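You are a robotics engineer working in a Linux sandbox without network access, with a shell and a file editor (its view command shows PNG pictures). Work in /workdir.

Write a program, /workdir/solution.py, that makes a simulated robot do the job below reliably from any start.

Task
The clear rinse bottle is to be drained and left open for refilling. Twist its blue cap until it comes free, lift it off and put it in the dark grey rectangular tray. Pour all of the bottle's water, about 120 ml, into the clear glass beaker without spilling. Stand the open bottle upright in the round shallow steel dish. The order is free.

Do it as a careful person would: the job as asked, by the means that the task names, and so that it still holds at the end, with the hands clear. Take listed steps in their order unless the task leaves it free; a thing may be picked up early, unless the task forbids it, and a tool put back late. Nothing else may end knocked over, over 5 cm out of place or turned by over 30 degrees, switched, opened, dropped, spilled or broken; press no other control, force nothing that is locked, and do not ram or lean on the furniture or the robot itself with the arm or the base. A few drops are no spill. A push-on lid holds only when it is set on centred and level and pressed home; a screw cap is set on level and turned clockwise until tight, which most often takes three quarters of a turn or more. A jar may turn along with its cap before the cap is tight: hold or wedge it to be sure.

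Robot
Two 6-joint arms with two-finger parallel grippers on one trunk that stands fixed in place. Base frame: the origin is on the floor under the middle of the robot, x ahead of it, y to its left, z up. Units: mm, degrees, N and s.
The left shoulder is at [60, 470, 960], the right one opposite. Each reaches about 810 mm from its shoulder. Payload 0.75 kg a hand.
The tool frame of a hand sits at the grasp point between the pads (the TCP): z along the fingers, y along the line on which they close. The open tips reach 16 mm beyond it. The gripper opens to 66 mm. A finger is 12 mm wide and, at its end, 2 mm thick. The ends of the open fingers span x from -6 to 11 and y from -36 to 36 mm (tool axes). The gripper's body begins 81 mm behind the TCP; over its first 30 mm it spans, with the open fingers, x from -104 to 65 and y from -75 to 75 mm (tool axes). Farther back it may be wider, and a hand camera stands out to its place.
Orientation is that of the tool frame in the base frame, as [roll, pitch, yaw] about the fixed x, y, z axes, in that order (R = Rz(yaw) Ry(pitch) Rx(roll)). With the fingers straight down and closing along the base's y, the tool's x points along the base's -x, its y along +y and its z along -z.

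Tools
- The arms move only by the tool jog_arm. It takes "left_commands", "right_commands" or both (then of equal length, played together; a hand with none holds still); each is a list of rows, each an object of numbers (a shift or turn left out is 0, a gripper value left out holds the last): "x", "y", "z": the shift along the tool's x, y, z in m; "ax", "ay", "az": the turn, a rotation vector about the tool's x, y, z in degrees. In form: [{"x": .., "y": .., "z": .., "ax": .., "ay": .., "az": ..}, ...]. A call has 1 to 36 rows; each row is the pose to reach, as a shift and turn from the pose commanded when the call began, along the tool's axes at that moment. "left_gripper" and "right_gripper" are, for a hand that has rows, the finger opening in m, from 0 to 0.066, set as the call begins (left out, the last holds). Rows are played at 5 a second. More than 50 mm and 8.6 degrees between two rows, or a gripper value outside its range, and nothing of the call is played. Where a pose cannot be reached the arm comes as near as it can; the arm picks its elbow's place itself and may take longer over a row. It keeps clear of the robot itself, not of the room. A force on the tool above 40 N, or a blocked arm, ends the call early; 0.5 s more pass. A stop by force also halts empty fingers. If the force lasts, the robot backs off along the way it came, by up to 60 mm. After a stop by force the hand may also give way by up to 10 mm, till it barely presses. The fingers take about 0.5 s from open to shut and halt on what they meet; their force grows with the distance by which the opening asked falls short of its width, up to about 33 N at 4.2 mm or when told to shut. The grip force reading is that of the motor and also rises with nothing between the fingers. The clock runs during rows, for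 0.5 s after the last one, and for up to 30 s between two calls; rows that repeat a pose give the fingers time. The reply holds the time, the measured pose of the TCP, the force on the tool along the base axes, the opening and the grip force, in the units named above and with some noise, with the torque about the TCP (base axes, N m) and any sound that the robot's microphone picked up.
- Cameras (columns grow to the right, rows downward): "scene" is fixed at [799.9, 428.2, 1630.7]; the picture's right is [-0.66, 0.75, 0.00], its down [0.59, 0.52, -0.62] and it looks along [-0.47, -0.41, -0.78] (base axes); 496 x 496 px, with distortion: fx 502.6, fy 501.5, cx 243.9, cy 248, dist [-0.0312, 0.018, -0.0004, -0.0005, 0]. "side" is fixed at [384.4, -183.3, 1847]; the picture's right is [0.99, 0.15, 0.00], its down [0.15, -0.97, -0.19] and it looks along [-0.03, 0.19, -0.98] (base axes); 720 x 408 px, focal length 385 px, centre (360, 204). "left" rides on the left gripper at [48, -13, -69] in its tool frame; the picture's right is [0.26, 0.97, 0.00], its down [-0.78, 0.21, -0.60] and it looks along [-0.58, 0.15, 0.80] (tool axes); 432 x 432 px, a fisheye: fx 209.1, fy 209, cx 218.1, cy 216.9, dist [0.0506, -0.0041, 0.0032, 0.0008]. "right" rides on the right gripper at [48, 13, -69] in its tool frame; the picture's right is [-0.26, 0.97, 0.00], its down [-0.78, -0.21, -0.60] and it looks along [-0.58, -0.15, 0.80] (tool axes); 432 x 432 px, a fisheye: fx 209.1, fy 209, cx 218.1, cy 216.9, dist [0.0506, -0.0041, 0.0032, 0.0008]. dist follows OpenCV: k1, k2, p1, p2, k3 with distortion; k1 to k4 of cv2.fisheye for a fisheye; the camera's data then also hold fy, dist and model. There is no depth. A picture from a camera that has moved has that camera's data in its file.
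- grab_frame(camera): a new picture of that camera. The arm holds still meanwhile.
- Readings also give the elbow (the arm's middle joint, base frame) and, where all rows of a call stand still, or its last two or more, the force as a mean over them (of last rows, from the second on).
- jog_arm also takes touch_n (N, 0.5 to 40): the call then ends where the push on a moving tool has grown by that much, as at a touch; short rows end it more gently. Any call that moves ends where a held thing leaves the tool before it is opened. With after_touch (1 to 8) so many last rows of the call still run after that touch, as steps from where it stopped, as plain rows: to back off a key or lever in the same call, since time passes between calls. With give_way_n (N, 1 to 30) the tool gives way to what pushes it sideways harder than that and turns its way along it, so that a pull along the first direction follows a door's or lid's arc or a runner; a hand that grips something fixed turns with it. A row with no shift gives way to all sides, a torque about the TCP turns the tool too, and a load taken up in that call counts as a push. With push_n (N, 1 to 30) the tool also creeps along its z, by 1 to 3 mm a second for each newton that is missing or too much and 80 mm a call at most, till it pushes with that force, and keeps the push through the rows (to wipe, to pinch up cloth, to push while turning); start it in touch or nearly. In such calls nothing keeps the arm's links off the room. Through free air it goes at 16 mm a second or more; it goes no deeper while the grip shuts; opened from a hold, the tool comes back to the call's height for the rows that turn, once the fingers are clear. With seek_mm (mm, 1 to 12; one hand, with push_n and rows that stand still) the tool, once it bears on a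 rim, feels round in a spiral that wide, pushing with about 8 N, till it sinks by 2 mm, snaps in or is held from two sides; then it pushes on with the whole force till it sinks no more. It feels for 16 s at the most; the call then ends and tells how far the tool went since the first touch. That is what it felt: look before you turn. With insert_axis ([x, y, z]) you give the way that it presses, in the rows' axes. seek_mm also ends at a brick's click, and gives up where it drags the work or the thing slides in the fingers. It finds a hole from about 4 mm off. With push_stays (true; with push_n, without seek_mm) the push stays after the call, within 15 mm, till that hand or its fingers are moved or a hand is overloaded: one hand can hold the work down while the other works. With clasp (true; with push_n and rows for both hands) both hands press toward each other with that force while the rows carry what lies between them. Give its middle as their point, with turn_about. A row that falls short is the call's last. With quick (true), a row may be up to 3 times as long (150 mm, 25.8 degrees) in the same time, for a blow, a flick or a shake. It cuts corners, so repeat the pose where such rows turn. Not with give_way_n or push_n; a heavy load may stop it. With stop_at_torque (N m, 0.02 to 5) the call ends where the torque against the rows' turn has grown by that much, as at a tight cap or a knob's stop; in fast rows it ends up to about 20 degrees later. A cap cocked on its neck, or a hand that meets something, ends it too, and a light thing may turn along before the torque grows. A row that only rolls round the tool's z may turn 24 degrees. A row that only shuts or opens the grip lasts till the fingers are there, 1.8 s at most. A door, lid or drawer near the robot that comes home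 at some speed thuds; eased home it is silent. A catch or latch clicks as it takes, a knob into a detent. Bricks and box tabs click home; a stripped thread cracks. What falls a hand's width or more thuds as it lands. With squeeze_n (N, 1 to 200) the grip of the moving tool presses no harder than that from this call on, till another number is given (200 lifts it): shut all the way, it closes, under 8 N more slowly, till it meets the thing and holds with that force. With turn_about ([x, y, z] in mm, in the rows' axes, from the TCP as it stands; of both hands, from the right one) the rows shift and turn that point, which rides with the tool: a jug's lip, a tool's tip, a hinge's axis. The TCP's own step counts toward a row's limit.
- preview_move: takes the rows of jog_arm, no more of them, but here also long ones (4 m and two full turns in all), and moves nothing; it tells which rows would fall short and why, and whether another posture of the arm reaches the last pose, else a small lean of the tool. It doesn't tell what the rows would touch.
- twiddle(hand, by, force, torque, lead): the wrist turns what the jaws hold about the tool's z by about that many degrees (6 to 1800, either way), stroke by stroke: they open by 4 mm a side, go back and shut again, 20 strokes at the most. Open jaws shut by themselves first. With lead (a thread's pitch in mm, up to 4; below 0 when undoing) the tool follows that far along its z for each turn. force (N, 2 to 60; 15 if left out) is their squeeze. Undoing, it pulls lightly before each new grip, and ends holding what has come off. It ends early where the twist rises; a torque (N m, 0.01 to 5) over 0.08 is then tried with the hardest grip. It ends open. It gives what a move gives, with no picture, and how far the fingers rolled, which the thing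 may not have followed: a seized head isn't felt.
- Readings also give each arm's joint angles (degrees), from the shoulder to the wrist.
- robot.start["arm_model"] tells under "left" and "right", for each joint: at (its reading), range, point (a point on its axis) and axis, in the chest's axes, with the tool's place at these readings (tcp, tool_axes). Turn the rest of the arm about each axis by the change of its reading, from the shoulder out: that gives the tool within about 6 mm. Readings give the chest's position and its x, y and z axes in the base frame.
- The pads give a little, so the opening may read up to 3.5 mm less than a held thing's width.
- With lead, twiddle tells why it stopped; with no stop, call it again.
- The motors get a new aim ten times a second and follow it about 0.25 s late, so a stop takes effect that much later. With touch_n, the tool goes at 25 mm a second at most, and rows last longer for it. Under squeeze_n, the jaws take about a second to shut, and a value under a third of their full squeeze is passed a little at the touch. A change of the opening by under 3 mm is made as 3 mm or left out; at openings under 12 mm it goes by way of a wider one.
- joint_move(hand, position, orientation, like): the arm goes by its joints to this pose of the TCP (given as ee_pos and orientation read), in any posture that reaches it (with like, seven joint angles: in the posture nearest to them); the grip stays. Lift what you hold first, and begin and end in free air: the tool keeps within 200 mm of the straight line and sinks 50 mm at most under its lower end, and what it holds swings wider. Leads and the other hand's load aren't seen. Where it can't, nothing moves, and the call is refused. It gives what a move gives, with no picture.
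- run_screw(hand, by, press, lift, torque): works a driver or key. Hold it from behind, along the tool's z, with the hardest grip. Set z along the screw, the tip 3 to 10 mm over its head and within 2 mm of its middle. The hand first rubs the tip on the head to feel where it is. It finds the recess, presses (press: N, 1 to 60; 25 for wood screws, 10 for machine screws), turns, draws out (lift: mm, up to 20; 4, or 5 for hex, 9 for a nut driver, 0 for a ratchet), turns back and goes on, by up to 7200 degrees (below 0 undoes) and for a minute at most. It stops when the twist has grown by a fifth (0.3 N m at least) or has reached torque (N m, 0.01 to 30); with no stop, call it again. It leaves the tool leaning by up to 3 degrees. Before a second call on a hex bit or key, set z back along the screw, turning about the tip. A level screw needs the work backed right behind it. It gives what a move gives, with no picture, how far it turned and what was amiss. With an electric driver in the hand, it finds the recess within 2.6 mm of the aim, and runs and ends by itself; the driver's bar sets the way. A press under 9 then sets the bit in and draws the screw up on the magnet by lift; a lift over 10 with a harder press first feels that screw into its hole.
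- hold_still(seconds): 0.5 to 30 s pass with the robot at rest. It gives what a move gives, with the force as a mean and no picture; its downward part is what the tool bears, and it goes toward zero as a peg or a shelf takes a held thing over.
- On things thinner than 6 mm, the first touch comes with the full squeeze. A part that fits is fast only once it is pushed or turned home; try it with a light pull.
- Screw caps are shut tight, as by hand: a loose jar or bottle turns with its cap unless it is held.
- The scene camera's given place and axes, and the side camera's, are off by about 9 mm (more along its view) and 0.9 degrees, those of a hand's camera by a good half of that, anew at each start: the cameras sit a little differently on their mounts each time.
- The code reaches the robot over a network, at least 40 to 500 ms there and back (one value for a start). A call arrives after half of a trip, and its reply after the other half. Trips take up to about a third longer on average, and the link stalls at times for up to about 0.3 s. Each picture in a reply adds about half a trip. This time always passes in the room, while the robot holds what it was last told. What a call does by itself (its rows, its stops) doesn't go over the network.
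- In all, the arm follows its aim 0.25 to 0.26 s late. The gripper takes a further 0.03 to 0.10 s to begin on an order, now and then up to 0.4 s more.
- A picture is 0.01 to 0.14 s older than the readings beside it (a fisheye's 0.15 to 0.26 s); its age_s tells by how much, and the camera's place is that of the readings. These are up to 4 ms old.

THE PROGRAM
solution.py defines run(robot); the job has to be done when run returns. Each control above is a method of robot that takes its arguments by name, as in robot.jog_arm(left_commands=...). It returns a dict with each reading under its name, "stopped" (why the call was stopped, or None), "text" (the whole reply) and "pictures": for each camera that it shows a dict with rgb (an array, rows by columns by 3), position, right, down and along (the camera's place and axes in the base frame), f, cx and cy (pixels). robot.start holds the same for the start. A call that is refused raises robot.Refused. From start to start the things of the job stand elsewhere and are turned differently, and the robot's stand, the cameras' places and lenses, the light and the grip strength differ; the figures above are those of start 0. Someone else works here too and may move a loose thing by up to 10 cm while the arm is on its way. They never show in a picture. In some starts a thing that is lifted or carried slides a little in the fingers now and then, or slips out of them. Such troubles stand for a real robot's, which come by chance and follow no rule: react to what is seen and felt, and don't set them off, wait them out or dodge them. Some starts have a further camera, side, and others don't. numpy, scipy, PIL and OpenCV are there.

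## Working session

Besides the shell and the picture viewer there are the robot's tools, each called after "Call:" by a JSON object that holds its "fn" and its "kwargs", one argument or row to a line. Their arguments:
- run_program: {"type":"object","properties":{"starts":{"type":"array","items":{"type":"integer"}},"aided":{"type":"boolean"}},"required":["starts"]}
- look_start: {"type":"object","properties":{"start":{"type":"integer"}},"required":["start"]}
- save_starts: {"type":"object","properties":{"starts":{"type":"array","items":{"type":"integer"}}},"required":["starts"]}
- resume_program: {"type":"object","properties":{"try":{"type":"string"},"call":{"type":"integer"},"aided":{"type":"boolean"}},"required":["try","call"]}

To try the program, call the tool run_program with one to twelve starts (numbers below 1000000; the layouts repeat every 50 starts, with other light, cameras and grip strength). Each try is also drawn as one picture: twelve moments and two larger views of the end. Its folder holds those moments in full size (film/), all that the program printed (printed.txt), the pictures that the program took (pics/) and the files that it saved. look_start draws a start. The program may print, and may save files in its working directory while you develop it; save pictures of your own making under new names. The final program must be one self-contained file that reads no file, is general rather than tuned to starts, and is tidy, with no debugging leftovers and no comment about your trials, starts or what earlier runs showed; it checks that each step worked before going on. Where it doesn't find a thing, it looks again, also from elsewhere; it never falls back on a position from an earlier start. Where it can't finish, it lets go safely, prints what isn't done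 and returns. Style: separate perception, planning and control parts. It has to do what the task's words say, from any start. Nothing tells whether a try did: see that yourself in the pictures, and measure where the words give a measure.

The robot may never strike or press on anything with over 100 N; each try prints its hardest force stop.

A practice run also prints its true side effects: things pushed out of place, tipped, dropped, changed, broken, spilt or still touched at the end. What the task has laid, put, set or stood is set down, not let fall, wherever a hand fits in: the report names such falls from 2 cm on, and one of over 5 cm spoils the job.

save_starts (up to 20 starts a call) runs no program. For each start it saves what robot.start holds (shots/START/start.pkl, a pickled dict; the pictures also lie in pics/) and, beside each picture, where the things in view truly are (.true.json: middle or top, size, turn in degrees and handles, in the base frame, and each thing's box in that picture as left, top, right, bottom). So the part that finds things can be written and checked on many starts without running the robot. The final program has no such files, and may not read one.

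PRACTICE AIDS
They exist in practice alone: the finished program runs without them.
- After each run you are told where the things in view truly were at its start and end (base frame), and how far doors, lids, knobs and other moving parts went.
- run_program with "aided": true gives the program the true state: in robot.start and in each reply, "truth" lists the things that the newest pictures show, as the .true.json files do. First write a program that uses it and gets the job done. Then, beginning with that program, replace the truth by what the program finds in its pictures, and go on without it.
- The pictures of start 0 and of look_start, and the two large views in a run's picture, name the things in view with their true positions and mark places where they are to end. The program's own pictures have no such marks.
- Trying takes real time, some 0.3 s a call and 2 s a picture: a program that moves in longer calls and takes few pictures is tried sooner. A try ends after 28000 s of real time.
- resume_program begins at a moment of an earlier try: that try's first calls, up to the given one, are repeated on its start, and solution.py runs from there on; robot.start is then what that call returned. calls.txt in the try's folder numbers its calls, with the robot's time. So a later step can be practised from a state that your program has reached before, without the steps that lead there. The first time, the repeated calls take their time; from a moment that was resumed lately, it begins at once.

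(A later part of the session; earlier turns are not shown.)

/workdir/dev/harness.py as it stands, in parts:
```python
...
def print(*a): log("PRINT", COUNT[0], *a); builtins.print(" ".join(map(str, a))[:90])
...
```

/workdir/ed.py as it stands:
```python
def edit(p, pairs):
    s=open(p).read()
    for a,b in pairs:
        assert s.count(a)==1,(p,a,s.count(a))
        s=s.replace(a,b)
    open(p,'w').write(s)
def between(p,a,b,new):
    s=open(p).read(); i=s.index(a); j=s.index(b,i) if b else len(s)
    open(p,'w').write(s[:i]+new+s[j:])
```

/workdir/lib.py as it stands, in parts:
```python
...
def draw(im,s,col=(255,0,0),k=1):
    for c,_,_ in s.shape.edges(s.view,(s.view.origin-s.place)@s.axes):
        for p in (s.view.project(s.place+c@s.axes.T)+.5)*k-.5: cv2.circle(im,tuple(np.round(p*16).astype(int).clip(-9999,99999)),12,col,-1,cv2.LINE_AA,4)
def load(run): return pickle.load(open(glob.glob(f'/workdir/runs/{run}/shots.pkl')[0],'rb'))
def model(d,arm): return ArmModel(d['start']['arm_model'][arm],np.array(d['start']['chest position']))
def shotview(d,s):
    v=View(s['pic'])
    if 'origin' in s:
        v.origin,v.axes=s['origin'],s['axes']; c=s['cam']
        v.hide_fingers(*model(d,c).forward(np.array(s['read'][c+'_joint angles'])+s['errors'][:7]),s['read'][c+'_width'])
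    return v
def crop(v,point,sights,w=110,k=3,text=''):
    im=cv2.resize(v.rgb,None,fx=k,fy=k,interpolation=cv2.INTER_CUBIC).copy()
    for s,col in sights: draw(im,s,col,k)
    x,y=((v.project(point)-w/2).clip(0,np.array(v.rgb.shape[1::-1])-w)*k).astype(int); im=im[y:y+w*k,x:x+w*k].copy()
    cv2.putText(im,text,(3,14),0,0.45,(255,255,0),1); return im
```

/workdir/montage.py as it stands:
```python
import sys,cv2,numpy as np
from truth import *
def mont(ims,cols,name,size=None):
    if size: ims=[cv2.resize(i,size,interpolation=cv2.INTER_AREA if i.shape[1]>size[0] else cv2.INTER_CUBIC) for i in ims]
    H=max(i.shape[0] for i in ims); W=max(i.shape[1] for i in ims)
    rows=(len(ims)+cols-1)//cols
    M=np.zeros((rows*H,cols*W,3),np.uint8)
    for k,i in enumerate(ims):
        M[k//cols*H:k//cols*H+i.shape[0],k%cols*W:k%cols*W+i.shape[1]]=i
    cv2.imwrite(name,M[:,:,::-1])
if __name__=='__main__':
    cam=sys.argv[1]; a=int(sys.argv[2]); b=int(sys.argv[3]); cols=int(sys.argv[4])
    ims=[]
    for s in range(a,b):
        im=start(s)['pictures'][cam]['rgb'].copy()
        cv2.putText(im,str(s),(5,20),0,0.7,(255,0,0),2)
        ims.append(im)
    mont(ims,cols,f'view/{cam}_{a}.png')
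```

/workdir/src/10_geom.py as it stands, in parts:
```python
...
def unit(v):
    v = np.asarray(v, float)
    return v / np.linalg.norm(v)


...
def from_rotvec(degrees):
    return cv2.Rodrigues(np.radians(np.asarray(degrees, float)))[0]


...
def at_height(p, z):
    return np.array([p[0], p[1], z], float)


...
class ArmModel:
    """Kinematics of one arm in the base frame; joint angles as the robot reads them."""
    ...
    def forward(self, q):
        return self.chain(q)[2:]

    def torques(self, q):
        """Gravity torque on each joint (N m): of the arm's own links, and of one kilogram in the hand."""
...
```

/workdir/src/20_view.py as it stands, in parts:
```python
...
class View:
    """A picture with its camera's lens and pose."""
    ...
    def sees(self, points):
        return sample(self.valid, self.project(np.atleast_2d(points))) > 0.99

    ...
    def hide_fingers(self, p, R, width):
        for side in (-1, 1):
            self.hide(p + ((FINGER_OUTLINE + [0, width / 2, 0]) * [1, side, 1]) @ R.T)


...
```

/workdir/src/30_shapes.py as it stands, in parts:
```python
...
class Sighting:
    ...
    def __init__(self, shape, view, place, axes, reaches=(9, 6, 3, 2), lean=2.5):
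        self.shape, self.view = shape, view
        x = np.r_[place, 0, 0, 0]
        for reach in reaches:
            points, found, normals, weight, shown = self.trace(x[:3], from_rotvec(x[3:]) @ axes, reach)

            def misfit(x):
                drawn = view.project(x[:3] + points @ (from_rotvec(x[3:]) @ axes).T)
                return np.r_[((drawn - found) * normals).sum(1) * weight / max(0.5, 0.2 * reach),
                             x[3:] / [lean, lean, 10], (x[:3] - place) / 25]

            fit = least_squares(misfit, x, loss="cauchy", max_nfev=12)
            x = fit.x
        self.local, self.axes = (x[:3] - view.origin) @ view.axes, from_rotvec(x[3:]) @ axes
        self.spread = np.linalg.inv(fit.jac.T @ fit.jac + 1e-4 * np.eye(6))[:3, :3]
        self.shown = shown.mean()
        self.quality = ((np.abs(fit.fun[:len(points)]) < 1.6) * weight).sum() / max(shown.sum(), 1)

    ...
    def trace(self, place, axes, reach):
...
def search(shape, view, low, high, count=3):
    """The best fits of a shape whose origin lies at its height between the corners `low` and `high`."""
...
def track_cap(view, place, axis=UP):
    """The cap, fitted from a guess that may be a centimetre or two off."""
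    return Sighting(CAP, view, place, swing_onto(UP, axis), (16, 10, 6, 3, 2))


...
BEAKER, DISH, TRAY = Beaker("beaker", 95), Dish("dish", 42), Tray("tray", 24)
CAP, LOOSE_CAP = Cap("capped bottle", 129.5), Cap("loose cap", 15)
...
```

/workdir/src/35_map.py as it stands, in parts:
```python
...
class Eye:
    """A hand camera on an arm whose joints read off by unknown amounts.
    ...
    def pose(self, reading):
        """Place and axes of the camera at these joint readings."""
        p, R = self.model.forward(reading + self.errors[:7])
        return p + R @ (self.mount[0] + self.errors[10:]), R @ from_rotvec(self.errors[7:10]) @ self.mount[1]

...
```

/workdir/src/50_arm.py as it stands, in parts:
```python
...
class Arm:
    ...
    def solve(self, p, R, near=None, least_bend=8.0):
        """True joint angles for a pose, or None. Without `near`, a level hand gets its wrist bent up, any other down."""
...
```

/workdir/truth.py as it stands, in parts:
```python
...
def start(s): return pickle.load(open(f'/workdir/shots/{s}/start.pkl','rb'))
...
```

```bash
cd /workdir && cat > t_cal2.py <<'E'
from lib import *
runs=sys.argv[1:]
SHP={'cap':CAP,'lab beaker':BEAKER,'steel parts dish':DISH,'cap tray':TRAY}
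obs=[]; models=[]
for ri,run in enumerate(runs):
    D=pickle.load(open(f'runs/{run}/shots.pkl','rb')); st=D['start']; S=D['shots']
    M={h:ArmModel(st['arm_model'][h],np.array(st['chest position'],float)) for h in ('left','right')}
    mounts={h:[s for s in S if s['cam']==h][-1]['mount'] for h in M}; errs={h:[s for s in S if s['cam']==h][-1]['errors'] for h in M}
    models.append((M,mounts,errs))
    T0={}
    for s in S[::-1]: T0.update(s['truth'])
    for s in S:
        if s['cam']=='scene': continue
        h=s['cam']; e=Eye(M[h]); e.mount=mounts[h]; e.errors=s['errors'].copy(); q=np.array(s['read'][h+'_joint angles'],float)
        hist=[np.array(st[h+'_joint angles'])]+[np.array(c['read'][h+'_joint angles']) for c in D['calls'] if c['n']<=s['n']]
        play=hist[0].copy(); 
        for a in hist: play=np.clip(play,a-0.6,a+0.6)
        way_=(q-play)/0.6
        v=View(s['pic']); v.origin,v.axes=e.pose(q); v.hide_fingers(*M[h].forward(q+e.errors[:7]),s['read'][h+'_width'])
        for n,sh in SHP.items():
            if n=='cap' and s['step'] not in ('survey','take_bottle'): continue
            t={**T0,**s['truth']}[n]; c=at_height(t['centre'],sh.z); way=v.origin-c
            if np.linalg.norm(way)>420 or unit(way)[2]<sh.steepness or not v.sees(c)[0] or t['tilt']>1: continue
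            f=search(sh,v,c[:2]-30,c[:2]+30,1)+([track_cap(v,c)] if sh is CAP else [])
            if not f: continue
            g=max(f,key=lambda g:g.quality)
            if g.shown<0.85 or g.quality<sh.doubt: continue
            local=g.local
            obs.append(dict(ri=ri,h=h,q=q,n=n,c=c,local=local,way=way_,tq=M[h].torques(q)[0],spread=v.axes.T@g.spread@v.axes+np.outer(local,local)*0.008**2+np.eye(3)*(0.5+sh.blur**2),qual=g.quality,step=s['step'],call=s['n']))
pickle.dump((runs,obs,[(m[1],m[2]) for m in models]),open('obs2.pkl','wb')); print(len(obs))
E
time python3 t_cal2.py 022_start7 022_start8 022_start11 022_start16 022_start23 017_start6 017_start10 014_start{0,1,2,3,4,9}
cat > t_cal3.py <<'E'
from lib import *
runs,obs,mm=pickle.load(open('obs2.pkl','rb'))
Ms=[{h:model(load(r),h) for h in ('left','right')} for r in runs]
for o in obs: o['L']=np.linalg.cholesky(np.linalg.inv(o['spread'])).T
def res(x,ri,h,G,raw=False):
    out=[]; rw=[]
    for o in obs:
        if o['ri']!=ri or o['h']!=h: continue
        e=Eye(Ms[ri][h]); e.mount=mm[ri][0][h]; e.errors=x[:13].copy(); e.errors[:7]+=G[:7]*o['way']+G[7:14]*o['tq']
        org,ax=e.pose(o['q']); m=o['local']-(o['c']-org)@ax
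        out.append(o['L']@m); rw.append((o['call'],o['n'],ax@m,o['way']))
    return rw if raw else np.r_[np.concatenate(out),x[:13]/Eye.SPREAD]
keys=[(ri,h) for ri in range(len(runs)) for h in ('left','right')]
def fit(G):
    return {k:least_squares(res,mm[k[0]][1][k[1]],args=(*k,G)) for k in keys}
F=fit(np.zeros(14)); print('cost',sum(f.cost for f in F.values()),'n',3*len(obs))
for k in keys: print(runs[k[0]],k[1],round(F[k].cost),len(F[k].fun)-13,F[k].x[[0,1,3,4,5,6]],F[k].x[7:10], 'map',mm[k[0]][1][k[1]][[0,1,3,4,5,6]])
for r in res(F[(3,'left')].x,3,'left',np.zeros(14),True): print(*r)
# global terms by projection
A=np.zeros((14,14)); b=np.zeros(14)
for k in keys:
    f=F[k]; Jg=np.array([(res(f.x,*k,np.eye(14)[j]*0.01)-f.fun)/0.01 for j in range(14)]).T
    P=np.eye(len(f.fun))-f.jac@np.linalg.pinv(f.jac); A+=Jg.T@P@Jg; b+=Jg.T@P@f.fun
A+=np.eye(14)*0.1; G=-np.linalg.solve(A,b); np.set_printoptions(precision=2)
print('backlash',G[:7],'\n +-',np.sqrt(np.diag(np.linalg.inv(A)))[:7],'\ncompl',G[7:],'\n +-',np.sqrt(np.diag(np.linalg.inv(A)))[7:])
F=fit(G); print('cost',sum(f.cost for f in F.values()))
E
time python3 t_cal3.py
```

```text
342
cost 657.5087860558842 n 1026
022_start7 left 5 24 [ 0.3 -0.  -0.1 -0.7 -0.2 -3.2] [-0.2 -0.   0.1] map [ 1.2 -0.3  0.4 -0.6 -0.4 -2.8]
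022_start7 right 19 36 [-1.7  0.5 -0.2  2.6  2.7 -0.9] [-0.  -0.4 -0.1] map [-1.  -0.1 -0.   2.7  3.9 -0.2]
022_start8 left 8 24 [-0.1 -0.7  0.7  1.2 -1.2 -0.2] [ 0.  -0.2 -0.1] map [ 0.   0.  -0.4  1.1 -1.  -0.3]
022_start8 right 22 57 [ 0.3 -0.1 -0.1 -0.3 -0.   2.4] [ 0.4  0.3 -0. ] map [-0.4 -0.9  1.1 -0.2 -0.5  2.3]
022_start11 left 31 24 [ 0.4 -1.1  0.8  0.7 -0.8 -0.5] [-0.9  0.  -0.2] map [ 0.5 -0.4  0.   0.3 -0.9 -2. ]
022_start11 right 123 66 [-0.   0.1 -0.2 -0.6  1.1  3.1] [ 0.5  0.2 -0.1] map [-0.7 -0.9  0.9 -0.4  2.1  3.6]
022_start16 left 10 27 [ 1.2 -0.6  0.3 -1.6 -1.   2.3] [-0.5 -0.3 -0.1] map [ 0.6 -0.3 -1.  -1.2  0.5  0.3]
022_start16 right 23 42 [ 0.2 -0.4  0.1  0.4 -0.3 -0.6] [ 0.  -0.4  0. ] map [ 0.6 -1.2  1.1  0.1 -0.6 -0.2]
022_start23 left 5 21 [ 1.6  0.2 -0.1 -3.4 -0.9 -1.5] [-0.1 -0.1  0. ] map [ 1.3  0.5 -0.5 -3.4 -0.9 -1.2]
022_start23 right 12 57 [ 0.5 -0.5  0.3 -0.8 -0.4 -3. ] [-0.2 -0.4  0.1] map [ 0.4 -0.7  0.7 -0.9 -1.1 -2.4]
017_start6 left 22 27 [ 0.2 -0.2 -0.5 -0.9  1.1  0.1] [ 0.3 -0.3 -0.1] map [ 0.5 -0.3 -0.4 -0.8  1.4  0.4]
017_start6 right 12 39 [ 0.3 -0.2  0.1 -1.2  0.5 -0.2] [ 0.1 -0.6 -0.1] map [ 0.7 -0.5  0.2 -1.5  0.8  0.2]
017_start10 left 5 27 [ 1.  -0.5  0.2 -1.4 -1.1 -1.5] [-0.1 -0.  -0. ] map [ 0.7 -0.  -0.3 -1.4 -1.1 -1.8]
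017_start10 right 17 54 [-0.4 -0.5  0.4  2.  -0.4  0.6] [ 0.4 -0.  -0.2] map [-0.8 -0.4  0.2  2.  -0.3  0. ]
014_start0 left 10 42 [ 0.4 -0.6  0.6 -0.8 -1.4  1.5] [-0.1  0.5 -0.1] map [ 0.5 -0.3  0.1 -0.9 -1.3  1.1]
014_start0 right 8 45 [ 1.  -0.1  0.  -3.1 -0.   0.9] [-0.  -0.1 -0.1] map [ 0.9 -0.5  0.4 -3.3  0.1  1.2]
014_start1 left 39 33 [ 0.9  0.3 -1.3 -3.7  2.4 -2.8] [ 1.2 -0.5  0. ] map [ 1.  -0.  -0.8 -3.1  1.5 -3.1]
014_start1 right 14 36 [-1.  -0.2 -0.   2.4  0.5  0.6] [-0.1 -0.2  0. ] map [-0.6 -1.   0.6  2.2  0.7  1.3]
014_start2 left 8 48 [-1.  -0.5  0.6  2.8 -0.3  1.6] [ 0.   0.1 -0.2] map [-0.5 -0.5  0.6  2.8 -0.1  1.6]
014_start2 right 23 39 [-1.4 -0.4  1.1  1.4  0.6 -3.6] [-0.  -0.3 -0.1] map [-1.  -0.9  1.   0.8  1.9 -2.6]
014_start3 left 49 30 [-0.9  0.3 -1.1 -0.7  3.2  1.9] [ 1.  -0.1  0.2] map [-0.6  0.1 -0.5 -0.8  3.1  1.3]
014_start3 right 35 42 [-0.7 -0.  -0.1  1.5  0.1 -0.3] [ 0.3  0.1 -0.1] map [-0.2 -0.7  0.6  1.6  0.1 -0.6]
014_start4 left 7 45 [ 0.1 -0.5  0.6 -0.5 -1.   1.5] [ 0.5  0.2 -0.1] map [-0.  -0.4  0.4 -0.5 -0.9  1.7]
014_start4 right 10 45 [ 0.7 -0.   0.  -1.5 -0.4 -2.8] [-0.1 -0.1 -0.1] map [ 0.6 -0.5  0.5 -1.6 -0.5 -2.7]
014_start9 left 26 48 [-0.4 -0.3 -0.5  0.2  1.5 -4.6] [ 0.7 -0.6  0.2] map [-1.2 -0.6 -0.3  0.2  1.3 -4.1]
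014_start9 right 113 48 [ 1.2 -0.3 -0.3 -0.5 -1.4 -1. ] [ 0.3 -0.8  0. ] map [-0.2 -0.6  0.2  0.4 -2.6 -3.5]
5 steel parts dish [-0.   8.1 -0.1] [-1. -1.  0.  1.  0. -1. -1.]
7 cap [ 5.1 -3.8 -6.1] [ 1.  1.  0. -1. -1. -1. -1.]
7 lab beaker [ 1.2 -4.8 -4.2] [ 1.  1.  0. -1. -1. -1. -1.]
7 steel parts dish [ 0.9  2.6 -1.8] [ 1.  1.  0. -1. -1. -1. -1.]
10 steel parts dish [-1.7  4.8  1.8] [-1.  1.  0.  1.  1.  1. -1.]
20 cap [ 1.6 -0.4 -0.5] [ 1.  1.  0. -1. -1. -1.  1.]
23 cap [ 0.6 -0.  -0.9] [-1.   1.   0.   1.   0.5 -1.   0.2]
26 cap [-0.8  0.2  0.5] [-0.8  1.   0.  -0.7  1.  -0.7 -1. ]
123 steel parts dish [-3.   2.6  4.3] [ 1.  1.  0. -1.  1.  1. -1.]
backlash [-0.08 -0.03 -0.   -0.04  0.01 -0.06 -0.1 ] 
 +- [0.01 0.02 3.16 0.01 0.03 0.02 0.05] 
compl [-0.   -0.03 -0.   -0.02 -0.14  0.31 -0.  ] 
 +- [3.16 0.01 3.16 0.03 0.5  0.12 3.16]
cost 598.1255506759107
real	1m7.586s
user	1m1.019s
sys	0m6.578s

real	0m26.020s
user	0m25.763s
sys	0m0.448s
```

```bash
cd /workdir && cat > t_near.py <<'E'
from lib import *
ims=[]
for run in ['022_start7','022_start8','022_start11','022_start16','022_start23','017_start6','017_start10','014_start0','014_start1','014_start2']:
    d=load(run); S=[s for s in d['shots'] if s['step']=='take_bottle']; T={}
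    for s in d['shots'][::-1]: T.update(s['truth'])
    v=shotview(d,S[-2]); c=at_height(T['cap']['centre'],CAP.z); a=max(search(CAP,v,c[:2]-40,c[:2]+40,1)+[track_cap(v,c)],key=lambda g:g.quality)
    v=shotview(d,S[-1]); g=track_cap(v,a.place)
    print(run,len(S),'q%.2f sh%.2f'%(a.quality,a.shown),'|',g.place-a.place,'q%.2f sh%.2f'%(g.quality,g.shown))
    im=v.rgb.copy(); im[v.valid<0.5]//=2; draw(im,g); ims.append(im)
mont(ims,5,'view/a.png')
E
python3 t_near.py
```

```text
022_start7 4 q0.80 sh1.00 | [ 1.  -1.2 -1.8] q0.77 sh1.00
022_start8 4 q0.79 sh1.00 | [-0.   0.5 -1. ] q0.74 sh1.00
022_start11 4 q0.81 sh1.00 | [ 0.8 -0.2  0. ] q0.69 sh1.00
022_start16 4 q0.80 sh1.00 | [ 3.8 -1.7  0.2] q0.64 sh1.00
022_start23 4 q0.79 sh1.00 | [ 0.3  0.2 -1. ] q0.60 sh1.00
017_start6 4 q0.77 sh1.00 | [ 1.2 -0.8 -0.3] q0.64 sh1.00
017_start10 4 q0.83 sh1.00 | [-0.3 -0.8  0.1] q0.57 sh1.00
014_start0 12 q0.92 sh1.00 | [-0.7 -0.7  2.1] q0.77 sh1.00
014_start1 7 q0.84 sh1.00 | [-0.6 -1.  -0.3] q0.80 sh1.00
014_start2 12 q0.98 sh1.00 | [-0.4  0.6  0.8] q0.73 sh1.00
```

View /workdir/view/a.png

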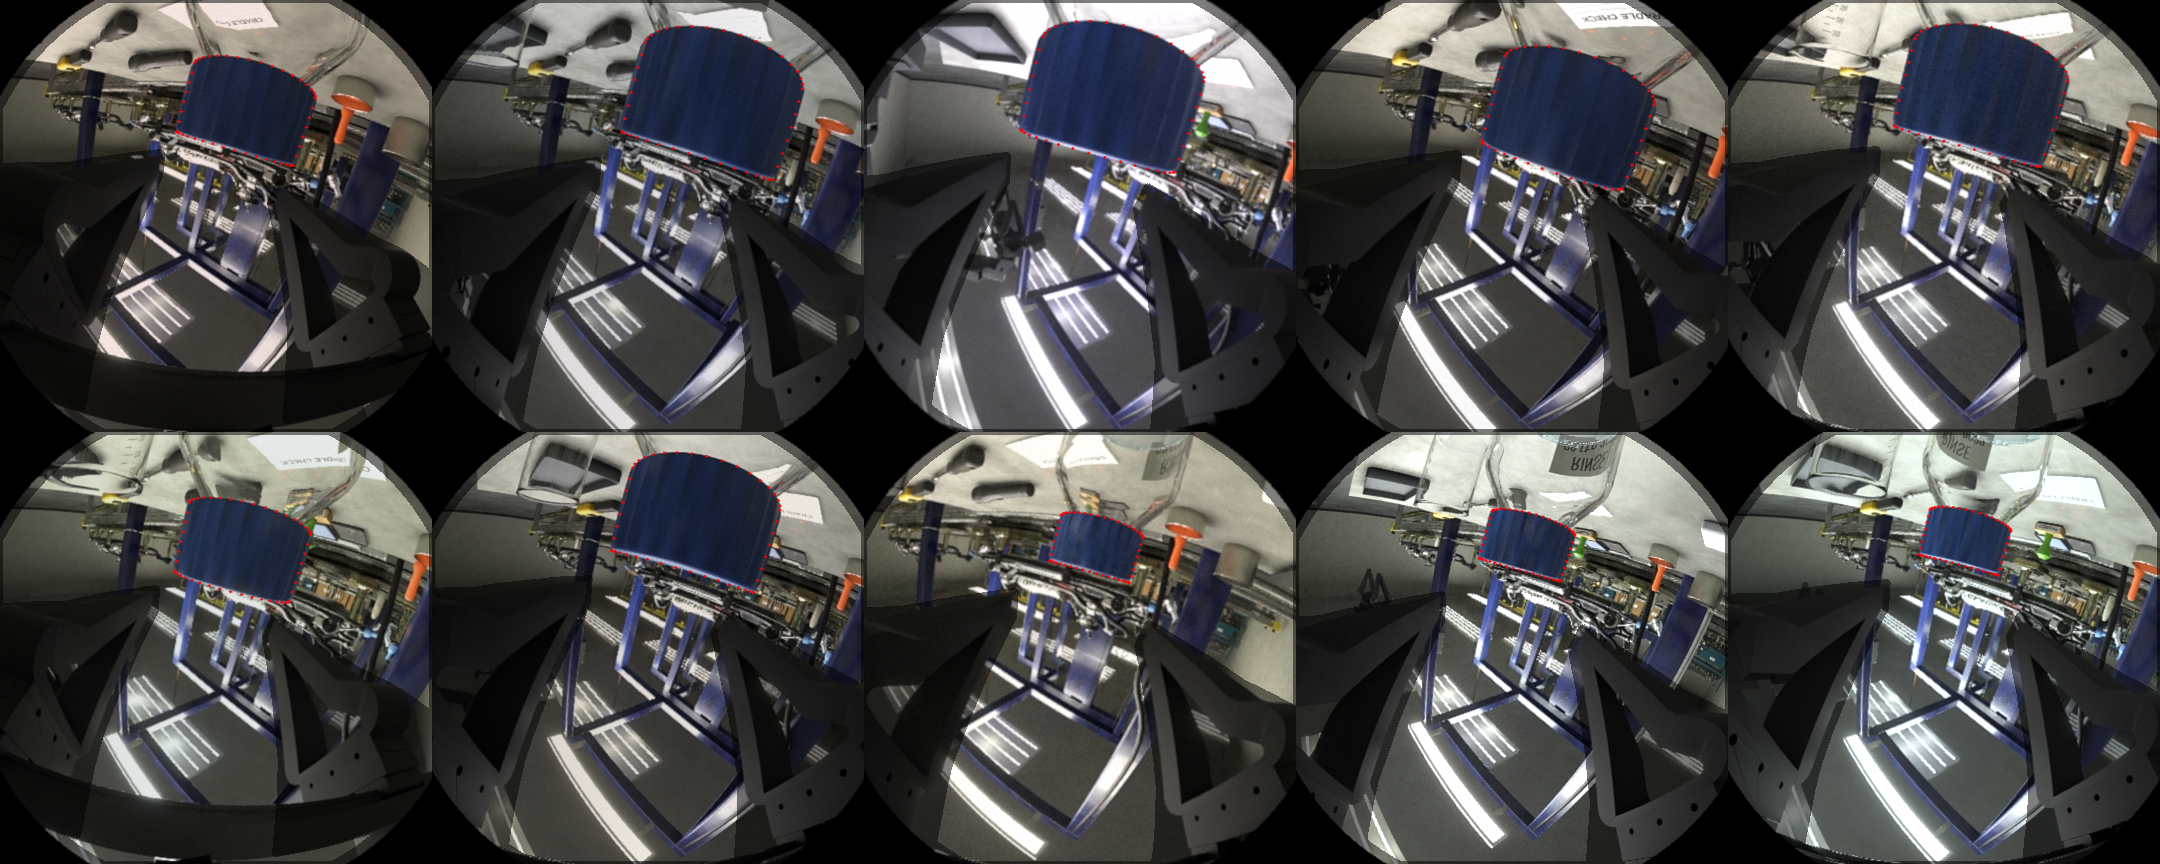

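```bash
cd /workdir && python3 - <<'E'
from ed import *
edit('src/30_shapes.py',[("""        x = np.r_[place, 0, 0, 0]
        for reach in reaches:
            points, found, normals, weight, shown = self.trace(x[:3], from_rotvec(x[3:]) @ axes, reach)
""","""        x, zoom = np.r_[place, 0, 0, 0], np.clip(130 / np.linalg.norm(place - view.origin), 1.0, 3.0)
        for reach in reaches:
            points, found, normals, weight, shown = self.trace(x[:3], from_rotvec(x[3:]) @ axes, reach * zoom)
"""),("* weight / max(0.5, 0.2 * reach),","* weight / max(0.5, 0.2 * reach) / zoom,")])
E
python3 t_near.py
cat > t_scene.py <<'E'
from lib import *
ims=[]
for run in ['022_start7','022_start8','022_start11','022_start16','022_start23','017_start6','017_start10']:
    d=load(run); S=[s for s in d['shots'] if s['cam']=='scene']
    if not S: continue
    s=S[-1]; v=View(s['pic']); c=at_height(s['truth']['steel parts dish']['centre'],DISH.z)
    n=int(run.split('start')[1]); 
    from truth import start
    v0=View(start(n)['pictures']['scene'])
    for vv in (v0,v):
        f=search(DISH,vv,c[:2]-125,c[:2]+125); g=max(f,key=lambda g:g.quality) if f else None
        if g:
            ray=g.place-vv.origin; p=vv.origin+ray*(DISH.z-vv.origin[2])/ray[2]
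            print(run,p-c,'q%.2f'%g.quality,[round(x.quality,2) for x in f])
        ims.append(crop(vv,c,[(g,(255,0,0))] if g else [],w=150,k=3,text=run))
mont(ims,4,'view/a.png')
E
python3 t_scene.py; ls runs/016_start8; grep -i "side eff" -r runs/016_start8 | cut -c1-300
```

```text
022_start7 4 q0.80 sh1.00 | [ 1.  -1.3 -1.8] q0.77 sh1.00
022_start8 4 q0.79 sh1.00 | [-0.2  0.7 -0.8] q0.74 sh1.00
022_start11 4 q0.83 sh1.00 | [ 0.7 -0.   0.1] q0.72 sh1.00
022_start16 4 q0.85 sh1.00 | [ 3.8 -1.9  0.3] q0.72 sh1.00
022_start23 4 q0.81 sh1.00 | [ 0.4  0.2 -1. ] q0.68 sh1.00
017_start6 4 q0.77 sh1.00 | [ 1.2 -0.8 -0.2] q0.69 sh1.00
017_start10 4 q0.86 sh1.00 | [-1.6  0.5  1.9] q0.55 sh1.00
014_start0 12 q0.92 sh1.00 | [-0.7 -0.7  2.1] q0.83 sh1.00
014_start1 7 q0.84 sh1.00 | [-0.5 -1.  -0.3] q0.80 sh1.00
014_start2 12 q0.98 sh1.00 | [-0.4  0.6  0.7] q0.74 sh1.00
022_start7 [ 7.5 -9.  -0. ] q0.54 [np.float64(0.54)]
022_start8 [17.  27.2  0. ] q0.52 [np.float64(0.52)]
022_start8 [16.6 26.5  0. ] q0.66 [np.float64(0.66)]
022_start11 [-10.4  19.    0. ] q0.59 [np.float64(0.59)]
022_start11 [-10.4  18.8   0. ] q0.55 [np.float64(0.55)]
022_start16 [ -6.5 -23.4   0. ] q0.55 [np.float64(0.55)]
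022_start23 [-18.6  -9.4  -0. ] q0.65 [np.float64(0.65)]
022_start23 [-20.2  -9.7   0. ] q0.50 [np.float64(0.5), np.float64(0.33)]
017_start6 [ 8.3 -0.4  0. ] q0.56 [np.float64(0.56)]
017_start6 [5.7 0.9 0. ] q0.51 [np.float64(0.51)]
017_start10 [ 6.  -6.7  0. ] q0.56 [np.float64(0.56)]
017_start10 [ 6.1 -6.8  0. ] q0.58 [np.float64(0.58)]
calls.txt
film
film.png
log.txt
pics
printed.txt
shots.pkl
solution.py
```

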